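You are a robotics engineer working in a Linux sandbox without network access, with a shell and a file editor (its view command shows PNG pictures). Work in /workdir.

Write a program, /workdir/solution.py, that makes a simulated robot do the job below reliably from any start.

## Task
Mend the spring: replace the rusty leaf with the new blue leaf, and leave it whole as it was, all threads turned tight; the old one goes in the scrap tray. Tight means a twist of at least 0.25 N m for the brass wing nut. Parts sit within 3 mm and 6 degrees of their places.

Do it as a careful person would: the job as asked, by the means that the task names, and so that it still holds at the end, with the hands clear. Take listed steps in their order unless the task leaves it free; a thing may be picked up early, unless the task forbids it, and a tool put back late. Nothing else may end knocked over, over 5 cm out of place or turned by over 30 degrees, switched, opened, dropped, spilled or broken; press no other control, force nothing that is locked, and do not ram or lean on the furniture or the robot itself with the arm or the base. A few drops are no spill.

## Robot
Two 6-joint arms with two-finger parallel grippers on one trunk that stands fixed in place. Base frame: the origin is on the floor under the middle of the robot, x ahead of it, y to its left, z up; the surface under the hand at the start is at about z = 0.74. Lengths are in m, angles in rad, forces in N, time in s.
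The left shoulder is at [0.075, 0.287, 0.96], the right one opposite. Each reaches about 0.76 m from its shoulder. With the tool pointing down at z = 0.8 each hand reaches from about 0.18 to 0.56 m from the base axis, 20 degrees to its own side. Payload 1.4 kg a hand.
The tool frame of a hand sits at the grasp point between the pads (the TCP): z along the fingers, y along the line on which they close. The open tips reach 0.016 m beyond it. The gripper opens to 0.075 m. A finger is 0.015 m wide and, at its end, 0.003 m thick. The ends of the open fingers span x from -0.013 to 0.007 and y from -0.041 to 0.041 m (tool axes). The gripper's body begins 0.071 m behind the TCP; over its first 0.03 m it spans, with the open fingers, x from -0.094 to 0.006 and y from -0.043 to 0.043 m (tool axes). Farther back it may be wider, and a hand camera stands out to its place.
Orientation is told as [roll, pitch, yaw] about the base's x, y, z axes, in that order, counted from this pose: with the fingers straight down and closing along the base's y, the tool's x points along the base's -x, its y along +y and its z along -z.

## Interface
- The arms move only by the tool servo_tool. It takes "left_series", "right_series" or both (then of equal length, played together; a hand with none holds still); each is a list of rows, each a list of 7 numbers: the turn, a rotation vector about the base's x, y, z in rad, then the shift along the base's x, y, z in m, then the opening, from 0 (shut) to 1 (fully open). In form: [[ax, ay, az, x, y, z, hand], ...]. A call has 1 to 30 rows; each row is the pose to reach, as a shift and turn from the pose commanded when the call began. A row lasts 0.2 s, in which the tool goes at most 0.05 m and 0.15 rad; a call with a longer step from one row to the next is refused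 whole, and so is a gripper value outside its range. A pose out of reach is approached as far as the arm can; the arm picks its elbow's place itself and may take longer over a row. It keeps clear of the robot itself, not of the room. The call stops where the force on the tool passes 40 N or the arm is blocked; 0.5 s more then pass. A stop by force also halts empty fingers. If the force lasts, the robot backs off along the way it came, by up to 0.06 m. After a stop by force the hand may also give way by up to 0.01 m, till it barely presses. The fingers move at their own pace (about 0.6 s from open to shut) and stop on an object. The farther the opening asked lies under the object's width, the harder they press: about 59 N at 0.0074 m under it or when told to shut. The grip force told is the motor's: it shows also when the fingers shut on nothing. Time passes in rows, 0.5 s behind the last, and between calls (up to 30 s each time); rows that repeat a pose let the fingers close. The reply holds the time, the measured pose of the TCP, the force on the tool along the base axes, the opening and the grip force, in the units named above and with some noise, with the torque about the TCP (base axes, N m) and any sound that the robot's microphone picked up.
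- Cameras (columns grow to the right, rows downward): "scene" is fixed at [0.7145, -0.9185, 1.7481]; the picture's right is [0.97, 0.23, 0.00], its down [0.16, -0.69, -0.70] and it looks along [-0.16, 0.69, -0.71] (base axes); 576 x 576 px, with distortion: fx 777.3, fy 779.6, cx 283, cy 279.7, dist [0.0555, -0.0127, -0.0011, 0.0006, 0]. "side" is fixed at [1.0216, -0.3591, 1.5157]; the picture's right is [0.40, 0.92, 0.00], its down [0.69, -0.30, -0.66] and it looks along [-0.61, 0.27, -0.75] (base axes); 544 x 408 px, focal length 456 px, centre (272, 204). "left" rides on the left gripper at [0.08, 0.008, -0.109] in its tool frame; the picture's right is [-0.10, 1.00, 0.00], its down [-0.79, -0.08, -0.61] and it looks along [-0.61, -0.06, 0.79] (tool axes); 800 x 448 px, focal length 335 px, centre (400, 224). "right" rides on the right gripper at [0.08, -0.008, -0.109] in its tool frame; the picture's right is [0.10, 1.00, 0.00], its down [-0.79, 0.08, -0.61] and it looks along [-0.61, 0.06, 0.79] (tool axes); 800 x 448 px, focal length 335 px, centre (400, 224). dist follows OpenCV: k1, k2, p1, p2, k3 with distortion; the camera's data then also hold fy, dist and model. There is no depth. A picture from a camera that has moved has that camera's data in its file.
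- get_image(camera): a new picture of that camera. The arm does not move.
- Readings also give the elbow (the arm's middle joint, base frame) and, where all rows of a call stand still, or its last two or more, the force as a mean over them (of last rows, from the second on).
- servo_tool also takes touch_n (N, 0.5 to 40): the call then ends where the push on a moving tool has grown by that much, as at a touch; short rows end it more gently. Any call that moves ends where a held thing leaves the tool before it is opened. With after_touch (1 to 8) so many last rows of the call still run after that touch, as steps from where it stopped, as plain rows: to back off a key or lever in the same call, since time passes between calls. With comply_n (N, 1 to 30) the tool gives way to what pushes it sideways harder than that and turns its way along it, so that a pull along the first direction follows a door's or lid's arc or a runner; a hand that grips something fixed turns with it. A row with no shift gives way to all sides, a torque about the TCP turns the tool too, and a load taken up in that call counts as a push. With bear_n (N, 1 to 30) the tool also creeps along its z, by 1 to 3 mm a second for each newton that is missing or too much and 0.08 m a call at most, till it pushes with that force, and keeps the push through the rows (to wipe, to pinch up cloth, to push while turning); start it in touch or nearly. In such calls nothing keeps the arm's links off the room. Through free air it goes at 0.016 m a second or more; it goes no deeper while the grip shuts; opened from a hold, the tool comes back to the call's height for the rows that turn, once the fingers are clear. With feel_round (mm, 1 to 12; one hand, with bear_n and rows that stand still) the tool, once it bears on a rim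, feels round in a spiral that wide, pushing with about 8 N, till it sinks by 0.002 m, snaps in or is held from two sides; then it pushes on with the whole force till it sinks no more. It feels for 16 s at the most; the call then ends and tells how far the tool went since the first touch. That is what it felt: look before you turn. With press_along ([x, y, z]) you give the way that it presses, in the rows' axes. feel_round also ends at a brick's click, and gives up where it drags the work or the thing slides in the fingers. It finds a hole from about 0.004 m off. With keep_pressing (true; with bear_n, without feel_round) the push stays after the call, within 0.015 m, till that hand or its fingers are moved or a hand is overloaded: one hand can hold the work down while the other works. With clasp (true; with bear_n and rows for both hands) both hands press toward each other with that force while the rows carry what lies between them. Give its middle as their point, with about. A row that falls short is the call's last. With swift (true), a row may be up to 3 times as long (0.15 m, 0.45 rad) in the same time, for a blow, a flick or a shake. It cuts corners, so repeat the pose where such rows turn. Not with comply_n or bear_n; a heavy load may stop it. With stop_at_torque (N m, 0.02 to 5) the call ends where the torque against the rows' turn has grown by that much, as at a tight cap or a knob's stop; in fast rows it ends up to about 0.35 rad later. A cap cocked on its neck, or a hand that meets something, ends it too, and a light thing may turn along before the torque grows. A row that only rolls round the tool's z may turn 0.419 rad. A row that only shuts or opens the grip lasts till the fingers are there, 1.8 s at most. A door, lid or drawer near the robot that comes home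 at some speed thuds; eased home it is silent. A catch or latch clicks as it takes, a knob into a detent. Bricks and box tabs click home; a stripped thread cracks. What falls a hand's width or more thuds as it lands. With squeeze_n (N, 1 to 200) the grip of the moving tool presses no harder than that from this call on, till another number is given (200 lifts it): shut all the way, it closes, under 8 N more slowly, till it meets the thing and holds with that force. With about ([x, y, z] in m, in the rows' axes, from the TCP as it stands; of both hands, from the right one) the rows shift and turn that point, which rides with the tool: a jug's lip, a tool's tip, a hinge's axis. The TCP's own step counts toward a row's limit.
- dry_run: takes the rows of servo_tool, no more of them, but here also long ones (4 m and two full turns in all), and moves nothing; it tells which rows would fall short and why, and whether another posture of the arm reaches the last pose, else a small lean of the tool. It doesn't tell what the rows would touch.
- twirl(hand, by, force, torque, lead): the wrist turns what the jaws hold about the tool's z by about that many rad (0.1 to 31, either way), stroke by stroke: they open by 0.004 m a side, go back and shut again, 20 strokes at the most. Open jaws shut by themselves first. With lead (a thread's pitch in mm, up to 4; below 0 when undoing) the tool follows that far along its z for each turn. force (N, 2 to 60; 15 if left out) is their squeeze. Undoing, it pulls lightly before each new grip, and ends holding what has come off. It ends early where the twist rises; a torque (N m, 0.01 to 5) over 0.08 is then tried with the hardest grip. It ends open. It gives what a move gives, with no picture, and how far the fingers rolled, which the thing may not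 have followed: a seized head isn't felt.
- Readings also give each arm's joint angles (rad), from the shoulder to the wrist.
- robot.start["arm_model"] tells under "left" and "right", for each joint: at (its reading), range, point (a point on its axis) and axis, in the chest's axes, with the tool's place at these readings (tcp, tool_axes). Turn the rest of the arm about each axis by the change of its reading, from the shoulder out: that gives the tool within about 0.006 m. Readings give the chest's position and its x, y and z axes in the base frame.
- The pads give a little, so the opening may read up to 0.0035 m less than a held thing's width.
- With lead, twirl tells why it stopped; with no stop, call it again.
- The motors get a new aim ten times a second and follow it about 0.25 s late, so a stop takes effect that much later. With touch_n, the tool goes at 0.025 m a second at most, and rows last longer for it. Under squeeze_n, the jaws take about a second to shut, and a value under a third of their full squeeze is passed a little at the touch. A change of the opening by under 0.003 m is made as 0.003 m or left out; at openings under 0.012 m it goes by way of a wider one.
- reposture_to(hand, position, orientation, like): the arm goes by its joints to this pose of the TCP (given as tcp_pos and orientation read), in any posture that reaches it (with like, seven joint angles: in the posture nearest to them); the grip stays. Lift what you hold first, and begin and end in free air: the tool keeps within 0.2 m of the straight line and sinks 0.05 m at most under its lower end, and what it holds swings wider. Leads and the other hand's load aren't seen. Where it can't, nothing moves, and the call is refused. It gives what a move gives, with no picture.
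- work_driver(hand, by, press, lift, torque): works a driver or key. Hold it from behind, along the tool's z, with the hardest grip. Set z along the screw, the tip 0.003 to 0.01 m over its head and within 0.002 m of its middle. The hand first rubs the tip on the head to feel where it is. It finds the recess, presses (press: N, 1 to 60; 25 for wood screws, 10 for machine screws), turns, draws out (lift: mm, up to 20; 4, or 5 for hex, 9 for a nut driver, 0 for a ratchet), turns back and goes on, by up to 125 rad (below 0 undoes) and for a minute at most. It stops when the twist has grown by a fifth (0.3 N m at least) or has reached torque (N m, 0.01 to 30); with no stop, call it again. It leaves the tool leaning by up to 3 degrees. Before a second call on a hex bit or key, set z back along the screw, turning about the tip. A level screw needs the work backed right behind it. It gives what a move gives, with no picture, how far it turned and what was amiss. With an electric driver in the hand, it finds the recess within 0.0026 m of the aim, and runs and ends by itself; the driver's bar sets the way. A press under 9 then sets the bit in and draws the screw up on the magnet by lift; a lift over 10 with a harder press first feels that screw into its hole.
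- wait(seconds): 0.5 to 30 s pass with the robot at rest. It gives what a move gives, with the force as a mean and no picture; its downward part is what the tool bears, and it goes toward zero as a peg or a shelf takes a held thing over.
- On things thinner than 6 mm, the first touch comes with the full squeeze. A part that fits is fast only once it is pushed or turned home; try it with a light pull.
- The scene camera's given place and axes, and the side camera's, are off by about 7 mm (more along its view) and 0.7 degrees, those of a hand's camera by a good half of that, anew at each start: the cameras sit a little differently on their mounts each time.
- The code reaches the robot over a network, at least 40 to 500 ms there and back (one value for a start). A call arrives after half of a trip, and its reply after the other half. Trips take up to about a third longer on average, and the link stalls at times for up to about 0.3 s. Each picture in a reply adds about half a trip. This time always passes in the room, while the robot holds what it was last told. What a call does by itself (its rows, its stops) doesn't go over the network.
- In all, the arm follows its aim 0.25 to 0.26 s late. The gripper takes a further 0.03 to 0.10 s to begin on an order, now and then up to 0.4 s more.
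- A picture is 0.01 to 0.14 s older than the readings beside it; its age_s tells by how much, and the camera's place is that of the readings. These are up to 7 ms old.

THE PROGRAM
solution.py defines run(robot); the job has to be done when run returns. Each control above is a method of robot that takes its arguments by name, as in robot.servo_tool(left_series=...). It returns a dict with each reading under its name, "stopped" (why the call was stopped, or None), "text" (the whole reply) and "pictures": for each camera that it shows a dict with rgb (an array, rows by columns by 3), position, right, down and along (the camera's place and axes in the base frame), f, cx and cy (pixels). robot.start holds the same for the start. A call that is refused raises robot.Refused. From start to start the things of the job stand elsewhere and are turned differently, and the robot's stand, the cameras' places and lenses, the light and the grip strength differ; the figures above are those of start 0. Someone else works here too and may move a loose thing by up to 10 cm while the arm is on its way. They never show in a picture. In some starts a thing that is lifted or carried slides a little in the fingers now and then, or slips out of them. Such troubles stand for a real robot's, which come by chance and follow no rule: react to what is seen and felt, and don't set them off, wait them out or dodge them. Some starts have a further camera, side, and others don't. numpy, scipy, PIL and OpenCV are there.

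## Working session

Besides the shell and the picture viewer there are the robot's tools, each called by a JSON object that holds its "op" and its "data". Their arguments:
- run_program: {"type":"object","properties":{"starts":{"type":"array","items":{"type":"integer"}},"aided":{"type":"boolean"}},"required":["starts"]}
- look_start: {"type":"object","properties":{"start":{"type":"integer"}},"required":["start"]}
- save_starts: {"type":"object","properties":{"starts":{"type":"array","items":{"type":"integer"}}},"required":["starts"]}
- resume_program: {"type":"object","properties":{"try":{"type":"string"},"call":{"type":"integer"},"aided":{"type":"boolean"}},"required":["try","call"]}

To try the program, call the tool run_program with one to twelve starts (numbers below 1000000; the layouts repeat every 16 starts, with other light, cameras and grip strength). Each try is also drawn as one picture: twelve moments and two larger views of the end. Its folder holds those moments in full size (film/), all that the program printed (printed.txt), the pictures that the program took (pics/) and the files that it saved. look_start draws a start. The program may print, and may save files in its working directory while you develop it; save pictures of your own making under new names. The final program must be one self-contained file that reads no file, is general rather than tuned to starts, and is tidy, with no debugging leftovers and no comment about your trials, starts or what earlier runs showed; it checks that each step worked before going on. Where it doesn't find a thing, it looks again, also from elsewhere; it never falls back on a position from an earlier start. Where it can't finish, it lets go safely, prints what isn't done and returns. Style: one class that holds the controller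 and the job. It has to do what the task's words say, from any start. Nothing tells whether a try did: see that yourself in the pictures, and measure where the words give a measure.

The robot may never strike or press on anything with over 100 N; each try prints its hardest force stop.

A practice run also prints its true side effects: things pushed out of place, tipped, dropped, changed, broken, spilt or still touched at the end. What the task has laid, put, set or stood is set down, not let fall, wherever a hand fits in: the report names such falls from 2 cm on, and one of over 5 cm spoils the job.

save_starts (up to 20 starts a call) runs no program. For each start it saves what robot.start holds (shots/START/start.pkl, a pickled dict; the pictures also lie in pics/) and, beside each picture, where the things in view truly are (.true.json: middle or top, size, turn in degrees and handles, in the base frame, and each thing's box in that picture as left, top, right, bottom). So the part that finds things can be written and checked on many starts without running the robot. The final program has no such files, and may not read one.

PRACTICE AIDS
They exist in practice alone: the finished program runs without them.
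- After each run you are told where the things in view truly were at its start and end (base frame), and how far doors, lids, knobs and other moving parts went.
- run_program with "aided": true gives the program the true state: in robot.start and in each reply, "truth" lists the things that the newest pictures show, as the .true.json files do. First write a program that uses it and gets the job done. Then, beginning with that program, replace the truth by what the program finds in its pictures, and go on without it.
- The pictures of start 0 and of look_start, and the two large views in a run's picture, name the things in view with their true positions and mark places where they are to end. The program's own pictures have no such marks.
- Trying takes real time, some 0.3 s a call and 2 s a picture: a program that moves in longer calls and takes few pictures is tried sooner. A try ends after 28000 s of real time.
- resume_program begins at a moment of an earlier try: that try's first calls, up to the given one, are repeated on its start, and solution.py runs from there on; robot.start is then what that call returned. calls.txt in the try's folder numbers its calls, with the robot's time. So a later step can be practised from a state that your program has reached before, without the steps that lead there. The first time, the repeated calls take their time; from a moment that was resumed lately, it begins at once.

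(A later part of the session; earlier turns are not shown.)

```bash
cd /workdir && wc -l src/*.py dev/*.py && cat src/a_geo.py
```

```text
   251 src/a_geo.py
   263 src/b_vis.py
   153 src/c_kin.py
   548 src/d_ctl.py
   427 src/e_job.py
    13 dev/an1.py
    30 dev/an2.py
    14 dev/an3.py
    12 dev/an4.py
    12 dev/an5.py
    69 dev/ba.py
    24 dev/ba2.py
    38 dev/base.py
    15 dev/col0.py
     8 dev/col1.py
    15 dev/e1.py
    23 dev/e2.py
     6 dev/ed.py
    21 dev/edge.py
    33 dev/fit0.py
    22 dev/fr.py
    21 dev/fr2.py
   119 dev/geo.py
    31 dev/grip.py
    10 dev/grip1.py
    67 dev/grip2.py
    71 dev/h.py
    19 dev/hull.py
    14 dev/hull2.py
    18 dev/j.py
    12 dev/jl.py
    26 dev/k.py
    52 dev/kin.py
    20 dev/mont.py
     9 dev/o1.py
    16 dev/o2.py
    11 dev/o3.py
     9 dev/o4.py
     5 dev/o5.py
    14 dev/o6.py
    13 dev/o7.py
    20 dev/o8.py
    26 dev/off.py
    10 dev/slab.py
    20 dev/t1.py
    20 dev/t2.py
    12 dev/t3.py
    25 dev/top.py
    21 dev/top2.py
    36 dev/x1.py
     5 dev/x10.py
    18 dev/x11.py
    18 dev/x12.py
    25 dev/x13.py
    19 dev/x14.py
    25 dev/x2.py
    18 dev/x3.py
    31 dev/x4.py
    31 dev/x5.py
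    21 dev/x6.py
    14 dev/x7.py
    12 dev/x8.py
    11 dev/x9.py
    13 dev/zoom.py
  3005 total
"""Mend a leaf spring: swap its rusty leaf for the blue one.

Lengths are in millimetres. Poses are 4 x 4 matrices in the frame of the spring's stand: x runs
along the spring, y from the pins' heads to their tips, z up from the table. The hand cameras
measure where the hands truly are by fitting a model of the spring to their pictures.
"""
from functools import partial, reduce
from itertools import product
from types import SimpleNamespace

import cv2
import numpy as np
from numpy.linalg import inv, norm
from scipy import ndimage
from scipy.spatial.transform import Rotation

HANDS = ("left", "right")
TABLE_HEIGHT = 740.0
FULL_OPENING = 75.0

# Materials, with the mean and spread of their colours (see material_maps). PLAIN is anything but wood.
WOOD, GREEN, DARK, STEEL, RED, BRASS, RUST, BLUE, PLAIN, FINGER = range(10)
COLOURS = np.array([
    [(0.00, 0.01, -0.06), (0.035, 0.05, 0.22)],
    [(-0.22, 0.09, -0.72), (0.06, 0.05, 0.29)],
    [(-0.02, 0.19, -0.86), (0.045, 0.045, 0.28)],
    [(-0.12, 0.25, -0.20), (0.06, 0.06, 0.33)],
    [(0.87, 0.12, -0.67), (0.17, 0.09, 0.39)],
    [(0.19, -0.65, -0.85), (0.09, 0.22, 0.50)],
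    [(0.37, -0.18, -0.58), (0.07, 0.07, 0.26)],
    [(-0.38, 0.62, -0.47), (0.09, 0.09, 0.28)]], np.float32)

CLIP_X = 108.0
BOLT_TOP = 106.0
LEAF_THICKNESS = 8.0
LEAF_HALF_WIDTH = 17.3
PIN_HOLE_Z = 84.5
PIN_MOUTH_Y = -91.0
PIN_HOME_Y = -41.2
TRAY_FLOOR = 4.0
NUT_HUB = (0.0, 0.0, 4.0)
NUT_PITCH = 1.5
NUT_TIGHT = 0.6
DRAG_LIFT = 7.0
DRAG_PLAY = 10.0
AIMS = np.array([(0, 0), (0, 0), (0, 0), (1, 0), (-1, 0), (0, 1), (0, -1), (0, 0)]) * 1.3
DOWN, INWARD = np.array([(0, 0, -1.0), (0, 1.0, 0)])


# ---------------------------------------------------------------- poses

def frame(rotation=np.eye(3), position=(0, 0, 0)):
    pose = np.eye(4)
    pose[:3, :3], pose[:3, 3] = rotation, position
    return pose


def rotation(vector):
    return cv2.Rodrigues(np.array(vector, float))[0]


def rotation_vector(matrix):
    return Rotation.from_matrix(matrix).as_rotvec()


def shift(x=0.0, y=0.0, z=0.0):
    return frame(position=(x, y, z))


def turn(axis, degrees):
    return frame(rotation(np.eye(3)["xyz".index(axis)] * np.radians(degrees)))


def carry(pose, points):
    return points @ pose[:3, :3].T + pose[:3, 3]


def nudge(pose, step):
    """The pose shifted by step[:3] and turned about its own origin by step[3:]."""
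    return frame(rotation(step[3:]) @ pose[:3, :3], pose[:3, 3] + step[:3])


def gap(start, goal):
    """The step that nudges start into goal."""
    return np.r_[goal[:3, 3] - start[:3, 3], rotation_vector(goal[:3, :3] @ start[:3, :3].T)]


def near(pose, other, millimetres, degrees):
    step = gap(pose, other)
    return norm(step[:3]) < millimetres and norm(step[3:]) < np.radians(degrees)


def heading(pose):
    return np.degrees(np.arctan2(pose[1, 0], pose[0, 0]))


def level(x, y, z, yaw):
    """Level poses, one for each element of the arguments."""
    x, y, z, yaw = (np.ravel(each) for each in np.broadcast_arrays(x, y, z, np.radians(yaw)))
    poses = np.tile(np.eye(4), (len(x), 1, 1))
    poses[:, :3, :3], poses[:, :3, 3] = Rotation.from_rotvec(np.outer(yaw, (0, 0, 1))).as_matrix(), np.c_[x, y, z]
    return poses


def spread(millimetres, degrees):
    """Covariance of a step, from the standard deviations of its shift and its turn."""
    return np.diag(np.r_[np.ones(3) * millimetres, np.ones(3) * np.radians(degrees)] ** 2)


def grip(position, yaw, lean):
    """A tool pose. At yaw 0 the jaws close along y and a lean points the fingers toward +x."""
    return shift(*position) @ turn("z", yaw) @ turn("y", 180 - lean)


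def pinch(point, yaw, lean, tilt=0.0):
    """The grip that has the lowest corner of the fingertips level with the point, and their middle over it."""
    tips = grip((0, 0, 4.1 * abs(np.sin(np.radians(lean)))), 0, lean) @ shift(-2.4, 0, -15.6)
    return shift(*point) @ turn("z", yaw) @ turn("x", tilt) @ tips


# ---------------------------------------------------------------- shapes

def prism(outline, low, high, axis=2):
    return np.array([np.insert(np.array(outline, float), axis, end, 1) for end in (low, high)])


def box(x0, x1, y0, y1, z0, z1):
    return prism([(x0, y0), (x1, y0), (x1, y1), (x0, y1)], z0, z1)


def rod(radius, low, high, axis=2, sides=12):
    angles = (np.arange(sides) + 0.5) * 2 * np.pi / sides
    return prism(radius * np.c_[np.cos(angles), np.sin(angles)], low, high, axis)


def solid(pieces):
    """Corners, face planes and edges of a body made of convex (material, two rings) pieces."""
    corners, normals, offsets, materials, first, edges = [], [], [], [], [], []
    for material, rings in pieces:
        count, corner, face = rings.shape[1], len(corners), len(normals)
        middle = rings.mean((0, 1))
        sides = [rings[[0, 0, 1, 1], [i, (i + 1) % count, (i + 1) % count, i]] for i in range(count)]
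        for polygon in [*rings, *sides]:
            spokes = polygon - polygon.mean(0)
            normal = np.cross(spokes, np.roll(spokes, -1, 0)).sum(0)
            normal *= np.sign(normal @ (polygon.mean(0) - middle)) / norm(normal)
            normals.append(normal)
            offsets.append(normal @ polygon.mean(0))
            materials.append(material)
        for i in range(count):
            j = (i + 1) % count
            edges += [(corner + i, corner + j, face, face + 2 + i),
                      (corner + count + i, corner + count + j, face + 1, face + 2 + i),
                      (corner + j, corner + count + j, face + 2 + i, face + 2 + j)]
        first.append(face)
        corners += list(rings.reshape(-1, 3))
    points = [np.linspace(corners[i], corners[j], int(norm(corners[j] - corners[i]) / 12) + 2) for i, j, _, _ in edges]
    return SimpleNamespace(
        hulls=[rings.reshape(-1, 3) for _, rings in pieces], points=np.unique(np.vstack(points).round(), axis=0),
        corners=np.array(corners), normals=np.array(normals), offsets=np.array(offsets),
        materials=np.array(materials), first=np.array(first), edges=np.array(edges),
        piece=np.searchsorted(first, np.arange(len(normals)), "right") - 1)


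def leaf_pieces(half_length, material, top=0.0, tip_width=11.1):
    """An arched leaf, with the middle of its upper face at the height top."""
    stations = np.r_[np.linspace(23.5, half_length - 14, int(half_length / 32) + 1), half_length]
    rings = []
    for x in np.r_[-stations[::-1], stations]:
        width = tip_width if abs(x) == half_length else LEAF_HALF_WIDTH
        run = abs(x) - 23.5
        z = top - run ** 2 / 1070 + 2.65 * (run / 200) ** 3
        rings.append([(x, -width, z), (x, width, z),
                      (x, width, z - LEAF_THICKNESS), (x, -width, z - LEAF_THICKNESS)])
    return [(material, np.array(rings[i:i + 2])) for i in range(len(rings) - 1)]


def leaf_solid(half_length, material):
    """A loose leaf: its flat middle is cut into wedges round the bolt hole."""
    pieces, hole = leaf_pieces(half_length, material), rod(5.7, 0, 1)[0, :, :2]
    rim = np.clip(8 * hole, (-23.5, -LEAF_HALF_WIDTH), (23.5, LEAF_HALF_WIDTH))
    del pieces[len(pieces) // 2]
    return solid(pieces + [(material, prism([hole[i - 1], rim[i - 1], rim[i], hole[i]], -LEAF_THICKNESS, 0))
                           for i in range(len(hole))])


def stand_solid():
    """The base plate with the bolt, the clips and the two leaves that stay on it."""
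    pieces = [(GREEN, box(-255, 255, -40, 40, 0, 4)), (GREEN, box(-21.8, 21.8, -14.2, 14.2, 4, 60)),
              (STEEL, rod(4.1, 68, BOLT_TOP))]
    for x in (1, -1):
        pieces.append((STEEL, rod(5.6, -25.9, 25.9, 1) + [222.6 * x, 0, 20.5]))
        for y in (1, -1):
            flare = [(18.3, 88.8), (21.1, 88.8), (23.6, 97), (20.8, 97)]
            pieces += [(material, rings * [x, y, 1]) for material, rings in (
                (STEEL, rod(6.5, 4, 11.2, sides=6) + [170, 29.2, 0]),
                (GREEN, box(210, 235.2, 20.1, 25.7, 4, 31.5)),
                (STEEL, box(CLIP_X - 11, CLIP_X + 11, 18.3, 21.1, 48.6, 88.8)),
                (STEEL, prism(flare, CLIP_X - 11, CLIP_X + 11, 0)))]
    return solid(pieces + leaf_pieces(224.4, DARK, 68, LEAF_HALF_WIDTH) + leaf_pieces(165, DARK, 76))


def pin_solid():
    """A pin along y, with the outer end of its head at the origin."""
    point = np.array([rod(2.7, 66, 70, 1)[0], rod(1.5, 66, 70, 1)[1]])
    return solid([(RED, box(-6.8, 6.8, 0, 20, -6.8, 6.8)), (STEEL, rod(2.7, 20, 66, 1)), (STEEL, point)])


def nut_solid():
    wing = prism([(11.3, 4.3), (23.9, 9.6), (23.9, 23.5), (21.4, 24.8), (15, 24.8), (8.7, 12.8)], -2.3, 2.3, 1)
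    return solid([(BRASS, rod(10.4, 0, 12.4, sides=20)), (BRASS, wing), (BRASS, wing * [-1, 1, 1])])


def tray_solid():
    walls = [box(152, 155, -50, 50, 0, 25), box(-155, 155, 47, 50, 0, 25)]
    return solid([(STEEL, box(-152, 152, -47, 47, 0, 4))] + [(PLAIN, wall * [k, k, 1]) for wall in walls for k in (1, -1)])


def trunk_solid():
    """The slab that carries the arms, and the arms' feet, in the base frame."""
    return solid([(PLAIN, box(-80, 163, -428, 428, 798, 860))]
                 + [(PLAIN, rod(48, 860, 1000, sides=8) + [60, y, 0]) for y in (300, -300)])


def hand_points(hand, opening):
    """Points on the outside of a whole hand, with its camera and wrist, in the tool frame."""
    finger = np.array([box(-1.7, 6.5, 0, 3.5, 15.6, 0)[0], box(-75, 6.5, 0, 27, -62, 0)[0]]) + [0, opening / 2, 0]
    camera = box(70, 102, -6, 22, -135, -100) * [1, 1 if hand == "left" else -1, 1]
    return solid([(FINGER, rings) for rings in (
        finger, finger * [1, -1, 1], camera, box(0, 70, -5, 5, -128, -118), box(-76, -12, -32, 32, -230, -101),
        box(-94, 6, -43, 43, -101, -70), box(-94, 6, -14, 14, -71, -70))]).points


def gripper_solid(hand, opening):
    """The fingers and their rail in the tool frame."""
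    mirror = 1 if hand == "left" else -1
    levels = (15.6, 2, -6.5, -35, -50.6, -61.7)
    backs = (-1.7, -12.9, -21.5, -46.5, -64.1, -74.9)
    insides = (0, -0.4, 0.2, 1.8, 3.4, 4.2)
    pieces = [box(-80, -1.8, -38.1, 38.1, -100, -70.2),
              (box(-60, 5.2, -35.3, 24.7, -70.1, -63.2) + [0, opening / 2, 0]) * [1, mirror, 1]]
    for side, ridge, bevel, outsides in ((-1, 0.4, 0.5, (3.5, 6.1, 6.7, 18.1, 25, 26.6)),
                                         (1, -0.8, 3.0, (3.2, 5.8, 8.6, 20.4, 26.7, 26.9))):
        rings = [[(6.5, inside, z), (6.5, outside - (0.5 if z > 0 else bevel), z),
                  (6.0 if z > 0 else ridge, outside, z), (back, inside + 0.2, z), (back, inside, z)]
                 for z, back, inside, outside in zip(levels, backs, insides, outsides)]
        rings = (np.array(rings) + [0, opening / 2, 0]) * [1, side * mirror, 1]
        pieces += [rings[i:i + 2] for i in range(len(rings) - 1)]
    return solid([(FINGER, rings) for rings in pieces])
```

```bash
cd /workdir && cat src/b_vis.py
```

```text
# ---------------------------------------------------------------- pictures

def material_maps(rgb):
    """For each material, how likely each pixel shows it; colours count from that of the table."""
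    logs = np.log(cv2.GaussianBlur(rgb.astype(np.float32), (0, 0), 0.8) + 8)
    colour = np.dstack([logs[..., 0] - logs[..., 1], logs[..., 2] - logs[..., 1], logs.mean(2)])
    few = colour[::4, ::4].reshape(-1, 3)
    wood = few[((few > (0.02, -0.36, 4.5)) & (few < (0.26, -0.13, 6))).all(1)]
    colour -= np.median(wood, 0) if len(wood) > 300 else np.float32([0.12, -0.24, 4.85])
    odds = np.array([(1 + (((colour - mean) / sigma) ** 2).sum(2) / 6) ** -4.5 / sigma.prod()
                     for mean, sigma in COLOURS])
    odds /= odds.sum(0) + 0.5
    return np.vstack([odds, 1 - odds[:1]])


def read_picture(picture):
    """A picture free of distortion, with its lens and the camera's pose in the base frame."""
    rgb, focal = picture["rgb"], np.array([picture["f"], picture.get("fy", picture["f"])])
    centre = np.array([picture["cx"], picture["cy"]]) - 0.5
    if "dist" in picture:
        matrix = np.array([[focal[0], 0, centre[0]], [0, focal[1], centre[1]], [0, 0, 1]])
        rgb = cv2.undistort(np.ascontiguousarray(rgb), matrix, np.array(picture["dist"], float))
    axes = Rotation.from_matrix(np.array([picture[key] for key in ("right", "down", "along")]).T)
    return SimpleNamespace(
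        rgb=rgb, focal=focal, centre=centre, size=np.array(rgb.shape[1::-1]), maps=material_maps(rgb),
        shade=np.sqrt(rgb.astype(np.float32) + 4) * 16,
        told=frame(axes.as_matrix(), np.array(picture["position"]) * 1000))


def project(view, points):
    return points[..., :2] / np.maximum(points[..., 2:], 1) * view.focal + view.centre


def rays_through(view, pixels):
    return np.c_[(pixels - view.centre) / view.focal, np.ones(len(pixels))]


def pick(image, pixels, outside=0.0):
    return cv2.remap(image, pixels.astype(np.float32), None, cv2.INTER_LINEAR, borderValue=outside)


def cast(bodies, rays):
    """What each ray from the camera meets first among the bodies {name: (solid, pose)}."""
    hit = SimpleNamespace(depth=np.full(len(rays), np.inf), body=np.full(len(rays), "", object),
                          material=np.full(len(rays), WOOD), normal=np.zeros((len(rays), 3)))
    for name, (shape, pose) in bodies.items():
        corners = carry(pose, shape.corners)
        flat = corners[:, :2] / np.maximum(corners[:, 2:], 1e-3)
        near = np.flatnonzero(((rays[:, :2] >= flat.min(0)) & (rays[:, :2] <= flat.max(0))).all(1))
        if not len(near):
            continue
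        normals = shape.normals @ pose[:3, :3].T
        slopes = (rays[near] @ normals.T).astype(np.float32)
        slopes[np.abs(slopes) < 1e-9] = 1e-9
        depths = (shape.offsets + normals @ pose[:3, 3]).astype(np.float32) / slopes
        entries = np.where(slopes < 0, depths, -1e9)
        enter = np.maximum.reduceat(entries, shape.first, 1)
        leave = np.minimum.reduceat(np.where(slopes > 0, depths, 1e9), shape.first, 1)
        enter = np.where((enter < leave) & (enter > 0), enter, np.inf)
        closer = enter.min(1) < hit.depth[near]
        near, enter, entries = near[closer], enter[closer], entries[closer]
        face = np.where(shape.piece == enter.argmin(1)[:, None], entries, -2e9).argmax(1)
        hit.depth[near], hit.body[near] = enter.min(1), name
        hit.material[near], hit.normal[near] = shape.materials[face], normals[face]
    return hit


def outline(view, bodies, names, spacing=4.0):
    """Points on the edges of the named bodies that show in the picture, and the way across them."""
    starts, ends = [], []
    for shape, pose in (bodies[name] for name in names):
        front = shape.normals @ inv(pose)[:3, 3] > shape.offsets
        i, j, left, right = shape.edges.T
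        sharp = (shape.normals[left] * shape.normals[right]).sum(1) < 0.75
        corners = carry(pose, shape.corners)
        shown = (front[left] != front[right]) | (front[left] & sharp)
        shown &= (corners[i, 2] > 5) & (corners[j, 2] > 5)
        starts.append(corners[i[shown]])
        ends.append(corners[j[shown]])
    starts, ends = np.vstack(starts), np.vstack(ends)
    along = project(view, ends) - project(view, starts)
    counts = np.minimum(np.round(norm(along, axis=1) / spacing), 300).astype(int)
    edge = np.repeat(np.arange(len(counts)), counts)
    share = (np.arange(len(edge)) - np.repeat(np.cumsum(counts) - counts, counts) + 0.5) / counts[edge]
    points = starts[edge] + (ends - starts)[edge] * share[:, None]
    pixels = project(view, points)
    across = along[edge] @ [[0, 1], [-1, 0]] / norm(along[edge], axis=1)[:, None]
    keep = ((pixels > 5) & (pixels < view.size - 6)).all(1)
    keep[keep] = cast(bodies, rays_through(view, pixels[keep])).depth > points[keep, 2] - 0.7
    points, pixels, across = points[keep], pixels[keep], across[keep]
    a, b, far_a, far_b = (cast(bodies, rays_through(view, pixels + step * across)) for step in (-1.3, 1.3, -3.5, 3.5))
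    crease = (a.material != WOOD) & ((a.normal * b.normal).sum(1) < 0.75)
    crease &= (far_a.material == a.material) & (far_b.material == a.material)
    keep = np.where(a.material == b.material, crease, True)
    if "gripper" in names:
        keep &= a.material != b.material
    else:
        keep &= ~np.any([(side.material == FINGER) & (side.depth < points[:, 2] + 3) for side in (far_a, far_b)], 0)
    across[b.depth < a.depth] *= -1
    return points[keep], across[keep]


def find_edges(view, pixels, across, reach):
    """How far across each point the picture's nearest clear edge lies, and how strong it is."""
    steps = np.arange(-reach - 1, reach + 1.01, 0.5)
    line = pixels[:, None] + steps[:, None] * across[:, None]
    along = (across @ [[0, 1], [-1, 0]])[:, None]
    shades = sum(pick(view.shade, np.clip(line + side * along, 0, view.size - 1)) for side in (-1, 0, 1)) / 3
    slope, steps = norm(shades[:, 4:] - shades[:, :-4], axis=2), steps[2:-2]
    peaks = (slope[:, 1:-1] >= slope[:, :-2]) & (slope[:, 1:-1] > slope[:, 2:])
    merit = peaks * np.sqrt(slope[:, 1:-1]) * np.exp(-0.5 * (steps[1:-1] / (0.7 * reach)) ** 2)
    best, rows = merit.argmax(1) + 1, np.arange(len(pixels))
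    before, peak, after = (slope[rows, best + k] for k in (-1, 0, 1))
    offsets = steps[best] + 0.25 * (before - after) / np.minimum(before - 2 * peak + after, -1e-6)
    found = merit.max(1) > 0
    return offsets * found, peak * found


def probes(view, bodies, names):
    """Points beside the named bodies' edges, by (material, whether it should show there)."""
    points, across = outline(view, bodies, names, 3.0)
    pixels = project(view, points)
    own = cast(bodies, rays_through(view, pixels - 1.3 * across)).material
    rays = rays_through(view, np.vstack([pixels + step * across for step in (-6, -2.5, 2.5, 6)]))
    hit, depth = cast(bodies, rays), np.tile(points[:, 2], 4)
    inside = np.isin(hit.body, names)
    material = np.where(inside, hit.material, np.tile(own, 4))
    usable = (inside | ((hit.depth > depth) & (hit.material != material))) & ~np.isin(material, (WOOD, FINGER))
    points = rays * np.where(inside, hit.depth, depth)[:, None]
    groups = {}
    for key in sorted(set(zip(material[usable], inside[usable]))):
        members = points[usable & (material == key[0]) & (inside == key[1])]
        groups[key] = members[np.linspace(0, len(members) - 1, min(len(members), 50)).astype(int)]
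    return groups


def cover(view, bodies):
    """The pixels behind which the bodies lie."""
    mask = np.zeros(view.size[::-1], np.uint8)
    for shape, pose in bodies:
        for corners in shape.hulls:
            corners = carry(pose, corners)
            points = np.linspace(corners[:, None], corners, 2 if corners[:, 2].min() > 20 else 30).reshape(-1, 3)
            if (points[:, 2] > 20).any():
                cv2.fillConvexPoly(mask, cv2.convexHull(project(view, points[points[:, 2] > 20]).astype(np.int32)), 1)
    return cv2.dilate(mask, np.ones((5, 5))) > 0


def search(view, groups, anchor, covariance, hidden):
    """The step of the anchor frame that best lays the probes on their materials, and their score."""
    random = np.random.default_rng(0)
    local = {key: carry(inv(anchor), points).astype(np.float32) for key, points in groups.items()}
    total = sum(map(len, local.values()))

    def places(steps, points):
        axes = (anchor[:3, :3] @ Rotation.from_rotvec(steps[:, 3:]).as_matrix()).astype(np.float32)
        return project(view, points @ axes.transpose(0, 2, 1) + carry(anchor, steps[:, :3])[:, None].astype(np.float32))

    mean, cloud = np.zeros(6), covariance
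    scatter = places(random.multivariate_normal(mean, cloud, 50), np.vstack(list(local.values()))).std(0).mean()
    maps = {material: np.where(hidden, 0.3, view.maps[material]).astype(np.float32) for material, _ in local}
    for blur in (blur for blur in (9, 6, 4, 3, 2, 1.5, 1, 0.7) if blur <= max(1, scatter)):
        steps = random.multivariate_normal(mean, cloud, 3000 if cloud is covariance else 800)
        blurred = {material: cv2.GaussianBlur(image, (0, 0), blur) for material, image in maps.items()}
        scores = 0
        for (material, inside), points in local.items():
            shown = pick(blurred[material], places(steps, points), 0.3)
            scores = scores + (shown if inside else 1 - shown).sum(1) / total
        best = np.argsort(0.001 * ((steps @ inv(covariance)) * steps).sum(1) - scores)[:40]
        mean, cloud = steps[best[:15]].mean(0), 1.3 * np.cov(steps[best].T) + 1e-4 * covariance
    return mean, scores[best[0]]


def fit(view, bodies, names, anchor, covariance, riders=()):
    """Fit the named bodies to the picture by moving the anchor frame, which the riders follow too.

    All poses are in the camera's frame; the covariance is that of a step in the anchor's own axes.
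    """
    result = SimpleNamespace(step=np.zeros(6), score=0.0, agreement=0.0, points=np.zeros((0, 3)))

    def moved():
        motion = anchor @ nudge(np.eye(4), result.step) @ inv(anchor)
        return {name: (shape, motion @ pose if name in (*names, *riders) else pose)
                for name, (shape, pose) in bodies.items()}

    if len(outline(view, bodies, names)[0]) < 15:
        return result
    hidden = cover(view, [bodies[name] for name in bodies if name == "gripper" and name not in names])
    groups = probes(view, bodies, names)
    for (_, inside), points in groups.items():
        if inside:
            for pixel in project(view, points).astype(int):
                cv2.circle(hidden.view(np.uint8), tuple(map(int, pixel)), 6, 0, -1)
    if groups:
        result.step, result.score = search(view, groups, anchor, covariance, hidden)
    for reach in (4, 3, 2, 2):
        points, across = outline(view, moved(), names, 4.0 if "stand" in names else 2.5)
        if len(points) < 15:
            result.agreement = 0.0
            return result
        offsets, strengths = find_edges(view, project(view, points), across, reach)
        pull = view.focal[0] / points[:, 2:] * np.c_[across, -(across * points[:, :2]).sum(1) / points[:, 2]]
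        arms = points - carry(anchor, result.step[:3])
        slopes = np.c_[pull @ anchor[:3, :3], np.cross(arms, pull) @ anchor[:3, :3]]
        misfit = offsets
        for _ in range(4):
            weights = np.clip(strengths / 25, 0, 1) ** 2 / (1 + (misfit / (0.25 * reach)) ** 2)
            weights *= 4 * min(1.0, 100 / max(weights.sum(), 1))
            # Blur moves all edges a little inward or outward, which must not be taken for distance.
            shares = weights / (weights.sum() + 5)
            centred = slopes - shares @ slopes
            result.information = centred.T @ (slopes * weights[:, None])
            change = np.linalg.solve(result.information + inv(covariance),
                                     centred.T @ (weights * offsets) - inv(covariance) @ result.step)
            misfit = offsets - shares @ offsets - centred @ change
        result.step = gap(np.eye(4), nudge(nudge(np.eye(4), result.step), change))
        result.points, result.bias = points, shares @ (offsets - slopes @ change)
        result.agreement = np.mean((np.abs(misfit) < 0.8) & (strengths > 10))
    return result


def plan_view(view, image, middle, half_size, cell, height, outside=0.0):
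    """The image as it lies on a level plane, on a square grid of cells round the middle."""
    steps = np.arange(-half_size, half_size + cell / 2, cell)
    x, y = np.meshgrid(middle[0] + steps, middle[1] + steps)
    points = carry(inv(view.pose), np.dstack([x, y, x * 0 + height]))
    steep = view.pose[2, 3] - height > 0.35 * norm(points, axis=2)
    return np.where(steep & (points[..., 2] > 1), pick(image, project(view, points), outside), np.float32(outside))


def spot(view, bodies, middle, radius, hidden, explained):
    """Where on the table the bodies match the picture best: their level pose and its score."""
    size = max(norm(carry(pose, shape.corners)[:, :2], axis=1).max() for shape, pose in bodies.values())
    cell = np.clip(size / 40, 1.5, 4.0)
    count, margin = int(size / cell) + 5, int(radius / cell)
    steps = np.arange(-count, count + 1) * cell
    x, y = np.meshgrid(steps, steps)
    above = shift(z=5000) @ turn("x", 180)
    hit = cast({name: (shape, inv(above) @ pose) for name, (shape, pose) in bodies.items()},
               np.c_[x.ravel() / 5000, -y.ravel() / 5000, np.ones(x.size)])
    layers = []
    for material in set(hit.material) - {WOOD, PLAIN}:
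        inside = (hit.material == material).reshape(x.shape).astype(np.uint8)
        if inside.sum() * cell ** 2 < 150:
            continue
        ring = cv2.dilate(inside, np.ones((7, 7))) - inside
        image = np.where(hidden, 0.1, view.maps[material] * ~explained - 0.4 * view.maps[WOOD]).astype(np.float32)
        height = 5000 - np.median(hit.depth[hit.material == material])
        layers.append((np.float32(inside / inside.sum() - 0.6 * ring / ring.sum()),
                       plan_view(view, image, middle, (count + margin) * cell, cell, height, 0.1)))
    distance = np.hypot(*np.meshgrid(*[np.arange(-margin, margin + 1) / margin] * 2))
    best = (-1.0, None)
    for yaw in range(0, 360, 4):
        spin = cv2.getRotationMatrix2D((count, count), -yaw, 1)
        scores = sum(cv2.matchTemplate(plane, cv2.warpAffine(pattern, spin, x.shape), cv2.TM_CCORR)
                     for pattern, plane in layers) / len(layers) - 0.05 * distance
        row, column = np.unravel_index(scores.argmax(), scores.shape)
        if scores[row, column] > best[0]:
            place = shift(middle[0] + (column - margin) * cell, middle[1] + (row - margin) * cell)
            best = (scores[row, column], place @ turn("z", yaw))
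    return best[1], best[0]
```

```bash
cd /workdir && cat src/c_kin.py
```

```text
# ---------------------------------------------------------------- arms

JOINT_FRICTION = np.array([3.3, 11, 6, 5.5, 6, 5]) * 1e-3   # rad by which a joint trails its command
JOINT_STIFFNESS = np.array([80, 80, 80, 20, 10, 10]) * 1e3   # N mm per rad


def reading_pose(reply, hand):
    axes = Rotation.from_euler("xyz", reply[hand + "_orientation"]).as_matrix() @ np.diag([-1, 1, -1])
    return frame(axes, np.array(reply[hand + "_tcp_pos"]) * 1000)


def read_arm(start, hand):
    """An arm's joints in the base frame, and what the controller keeps about it."""
    model = {key: np.array(value) for key, value in start["arm_model"][hand].items()}
    real = norm(model["axis"], axis=1) > 0.5
    chest = frame(Rotation.from_matrix(np.array(start["chest axes"]).T).as_matrix(),
                  np.array(start["chest position"]) * 1000)
    axes = model["axis"][real] @ chest[:3, :3].T
    return SimpleNamespace(
        real=real, zero=model["at"][real], limits=model["range"][real].T,
        points=carry(chest, model["point"][real] * 1000), axes=axes / norm(axes, axis=1)[:, None],
        tool=chest @ frame(Rotation.from_matrix(model["tool_axes"].T).as_matrix(), model["tcp"] * 1000),
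        joints=model["at"][real], command=model["at"][real], lead=np.zeros(6), sag=np.zeros(6),
        aim=model["at"][real], travel=0.0, load=0.0, opening=FULL_OPENING, let_go=FULL_OPENING, held=None, grasped=None, parked=False)


def forward(arm, joints):
    """The tool's pose as the motors tell it, and its Jacobian."""
    pose, points, axes = np.eye(4), [], []
    for point, axis, angle in zip(arm.points, arm.axes, joints - arm.zero):
        points.append(carry(pose, point))
        axes.append(pose[:3, :3] @ axis)
        swing = rotation(axis * angle)
        pose = pose @ frame(swing, point - swing @ point)
    pose, points, axes = pose @ arm.tool, np.array(points), np.array(axes)
    return pose, np.vstack([np.cross(axes, pose[:3, 3] - points).T, axes.T])


def inverse(arm, goal, joints):
    """The joint angles that come nearest to the goal, and by how much they miss it."""
    weights = np.array([1, 1, 1, 300, 300, 300])
    for _ in range(40):
        pose, jacobian = forward(arm, joints)
        error, jacobian = weights * gap(pose, goal), weights[:, None] * jacobian
        step = np.linalg.solve(jacobian.T @ jacobian + 40 * np.eye(6), jacobian.T @ error)
        moved = np.clip(joints + step * 0.3 / max(0.3, np.abs(step).max()), *arm.limits)
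        if np.abs(moved - joints).max() < 2e-5:
            break
        joints = moved
    return joints, norm(error)


def friction_lead(lead, change):
    """By how much the commands must lead the joints after this change; a reversal first takes up the slack."""
    sense, way = np.sign(change), np.abs(change)
    lead = lead + sense * np.maximum(0.8 * JOINT_FRICTION - sense * lead, 0) * (1 - np.exp(-way / 0.0015))
    return lead + (sense * JOINT_FRICTION - lead) * (1 - np.exp(-way / 0.03))


def strain(arm, poses):
    """How near each tool pose in the base frame is to the arm's limits; infinite beyond them."""
    wrist = poses[:, :3, :3] @ (-44, 0, -166) + poses[:, :3, 3] - (*arm.points[0, :2], arm.points[1, 2])
    outward = wrist * (1, 1, 0) / norm(wrist[:, :2], axis=1)[:, None]
    sideways = np.cross((0, 0, 1), outward)
    hinge = np.cross(sideways, poses[:, :3, 2])
    hinge /= norm(hinge, axis=1)[:, None]
    pointing = np.cross(hinge, sideways)
    span = wrist - 74 * pointing - 20 * outward
    length = norm(span, axis=1)
    forearm = np.arcsin(span[:, 2] / length) - np.arccos(np.clip((length - 6200 / length) / 504, -1, 1))
    bend = np.degrees(forearm - np.arctan2(pointing[:, 2], (pointing * outward).sum(1)))
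    roll = np.degrees(np.arccos(np.clip((hinge * poses[:, :3, 0]).sum(1), -1, 1)))
    cost = (np.maximum(length - 400, 0) / 60) ** 2 + (np.maximum(roll - 90, 0) / 15) ** 2
    return np.where((length < 503) & (length > 170) & (roll < 111) & (bend < 98), cost, np.inf)


def error_basis(pose, jacobian):
    """How a step of the stand, of each joint and of the tool on its wrist moves the tool."""
    stand = np.eye(6)
    stand[:3, 3:] = np.cross(np.eye(3), pose[:3, 3]).T
    return np.hstack([stand, jacobian, np.kron(np.eye(2), pose[:3, :3])])


def error_variances(node, others):
    """How much of each term of error_basis a posture shares with the others."""
    same_arm = np.array([other.hand == node.hand for other in others])[:, None]
    same_load = np.array([other.load == node.load for other in others])[:, None]
    apart = norm(np.array([other.joints for other in others]) - node.joints, axis=1)[:, None]
    since = np.abs(np.array([other.travel for other in others]) - node.travel)[:, None]
    near, recent = np.exp(-0.5 * (apart / 0.8) ** 2), np.exp(-since / 1.0)
    joints = np.radians([1.5, 1, 1, 2, 2, 2]) ** 2 + np.radians([0.2, 0.3, 0.3, 0.5, 0.5, 0.5]) ** 2 * near
    joints = joints + np.radians([0.02, 0.15, 0.15, 0.2, 0.1, 0.1]) ** 2 * same_load
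    tool = np.diag(spread(2.5, 0.7)) + np.diag(spread(1.5, 0.3)) * near + np.diag(spread(0.4, 0.15)) * recent
    stand = np.tile(np.diag(spread((25, 25, 8), (0.5, 0.5, 3))), (len(others), 1))
    return np.hstack([stand, joints * same_arm, tool * same_arm])


# ---------------------------------------------------------------- room

CELL = 4.0
AXES = (*[np.arange(-520, 521, CELL, np.float32)] * 2, np.arange(0, 300, CELL, np.float32))
AMPLE = 24.0
TRUNK = trunk_solid()


def stamp(field, shape, pose):
    """Enter a body in a field, which holds each cell's distance from the nearest thing."""
    normals = shape.normals @ pose[:3, :3].T
    planes = np.c_[normals, shape.offsets + normals @ pose[:3, 3]].astype(np.float32)
    for piece, corners in enumerate(shape.hulls):
        corners = carry(pose, corners)
        spans = tuple(slice(*np.searchsorted(axis, (along.min() - AMPLE, along.max() + AMPLE)))
                      for axis, along in zip(AXES, corners.T))
        x, y, z = np.ix_(*(axis[span] for axis, span in zip(AXES, spans)))
        distance = reduce(np.maximum, (a * x + b * y + (c * z - d) for a, b, c, d in planes[shape.piece == piece]))
        field[spans] = np.minimum(field[spans], distance)


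def overhead(field):
    """The field for things that come down or go up: each cell counts what lies above it too."""
    return np.minimum.accumulate(field[..., ::-1], 2)[..., ::-1].copy()


def clearance(field, poses, points):
    """For each pose, the least value that the field has at the points carried by it."""
    least = [np.zeros(0)]
    for first in range(0, len(poses), 2000):
        some = poses[first:first + 2000]
        places = some[:, :3, :3] @ points.T + some[:, :3, 3:] - [[axis[0]] for axis in AXES]
        least.append(ndimage.map_coordinates(field, places.transpose(1, 0, 2) / CELL, order=1, mode="nearest").min(1))
    return np.concatenate(least)


def crowding(room, least, enough):
    return np.where(room > least, 6 * (np.maximum(enough - room, 0) / (enough - least)) ** 2, np.inf)


def flood(start, costs):
    """The cheapest sum of costs from the start to each cell of a grid, by steps between neighbours."""
    while True:
        sums = np.minimum(start, ndimage.minimum_filter(start, 3, mode="nearest") + costs)
        if (sums == start).all():
            return sums
        start = sums


def trace_back(sums, cell):
    """The cells on the cheapest way from the start of a flood to this cell."""
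    way, padded = [np.array(cell)], np.pad(sums, 1, constant_values=np.inf)
    while sums[tuple(way[0])] > 0:
        around = padded[tuple(slice(i, i + 3) for i in way[0])]
        way.insert(0, way[0] + np.unravel_index(around.argmin(), around.shape) - 1)
    return np.array(way)
```

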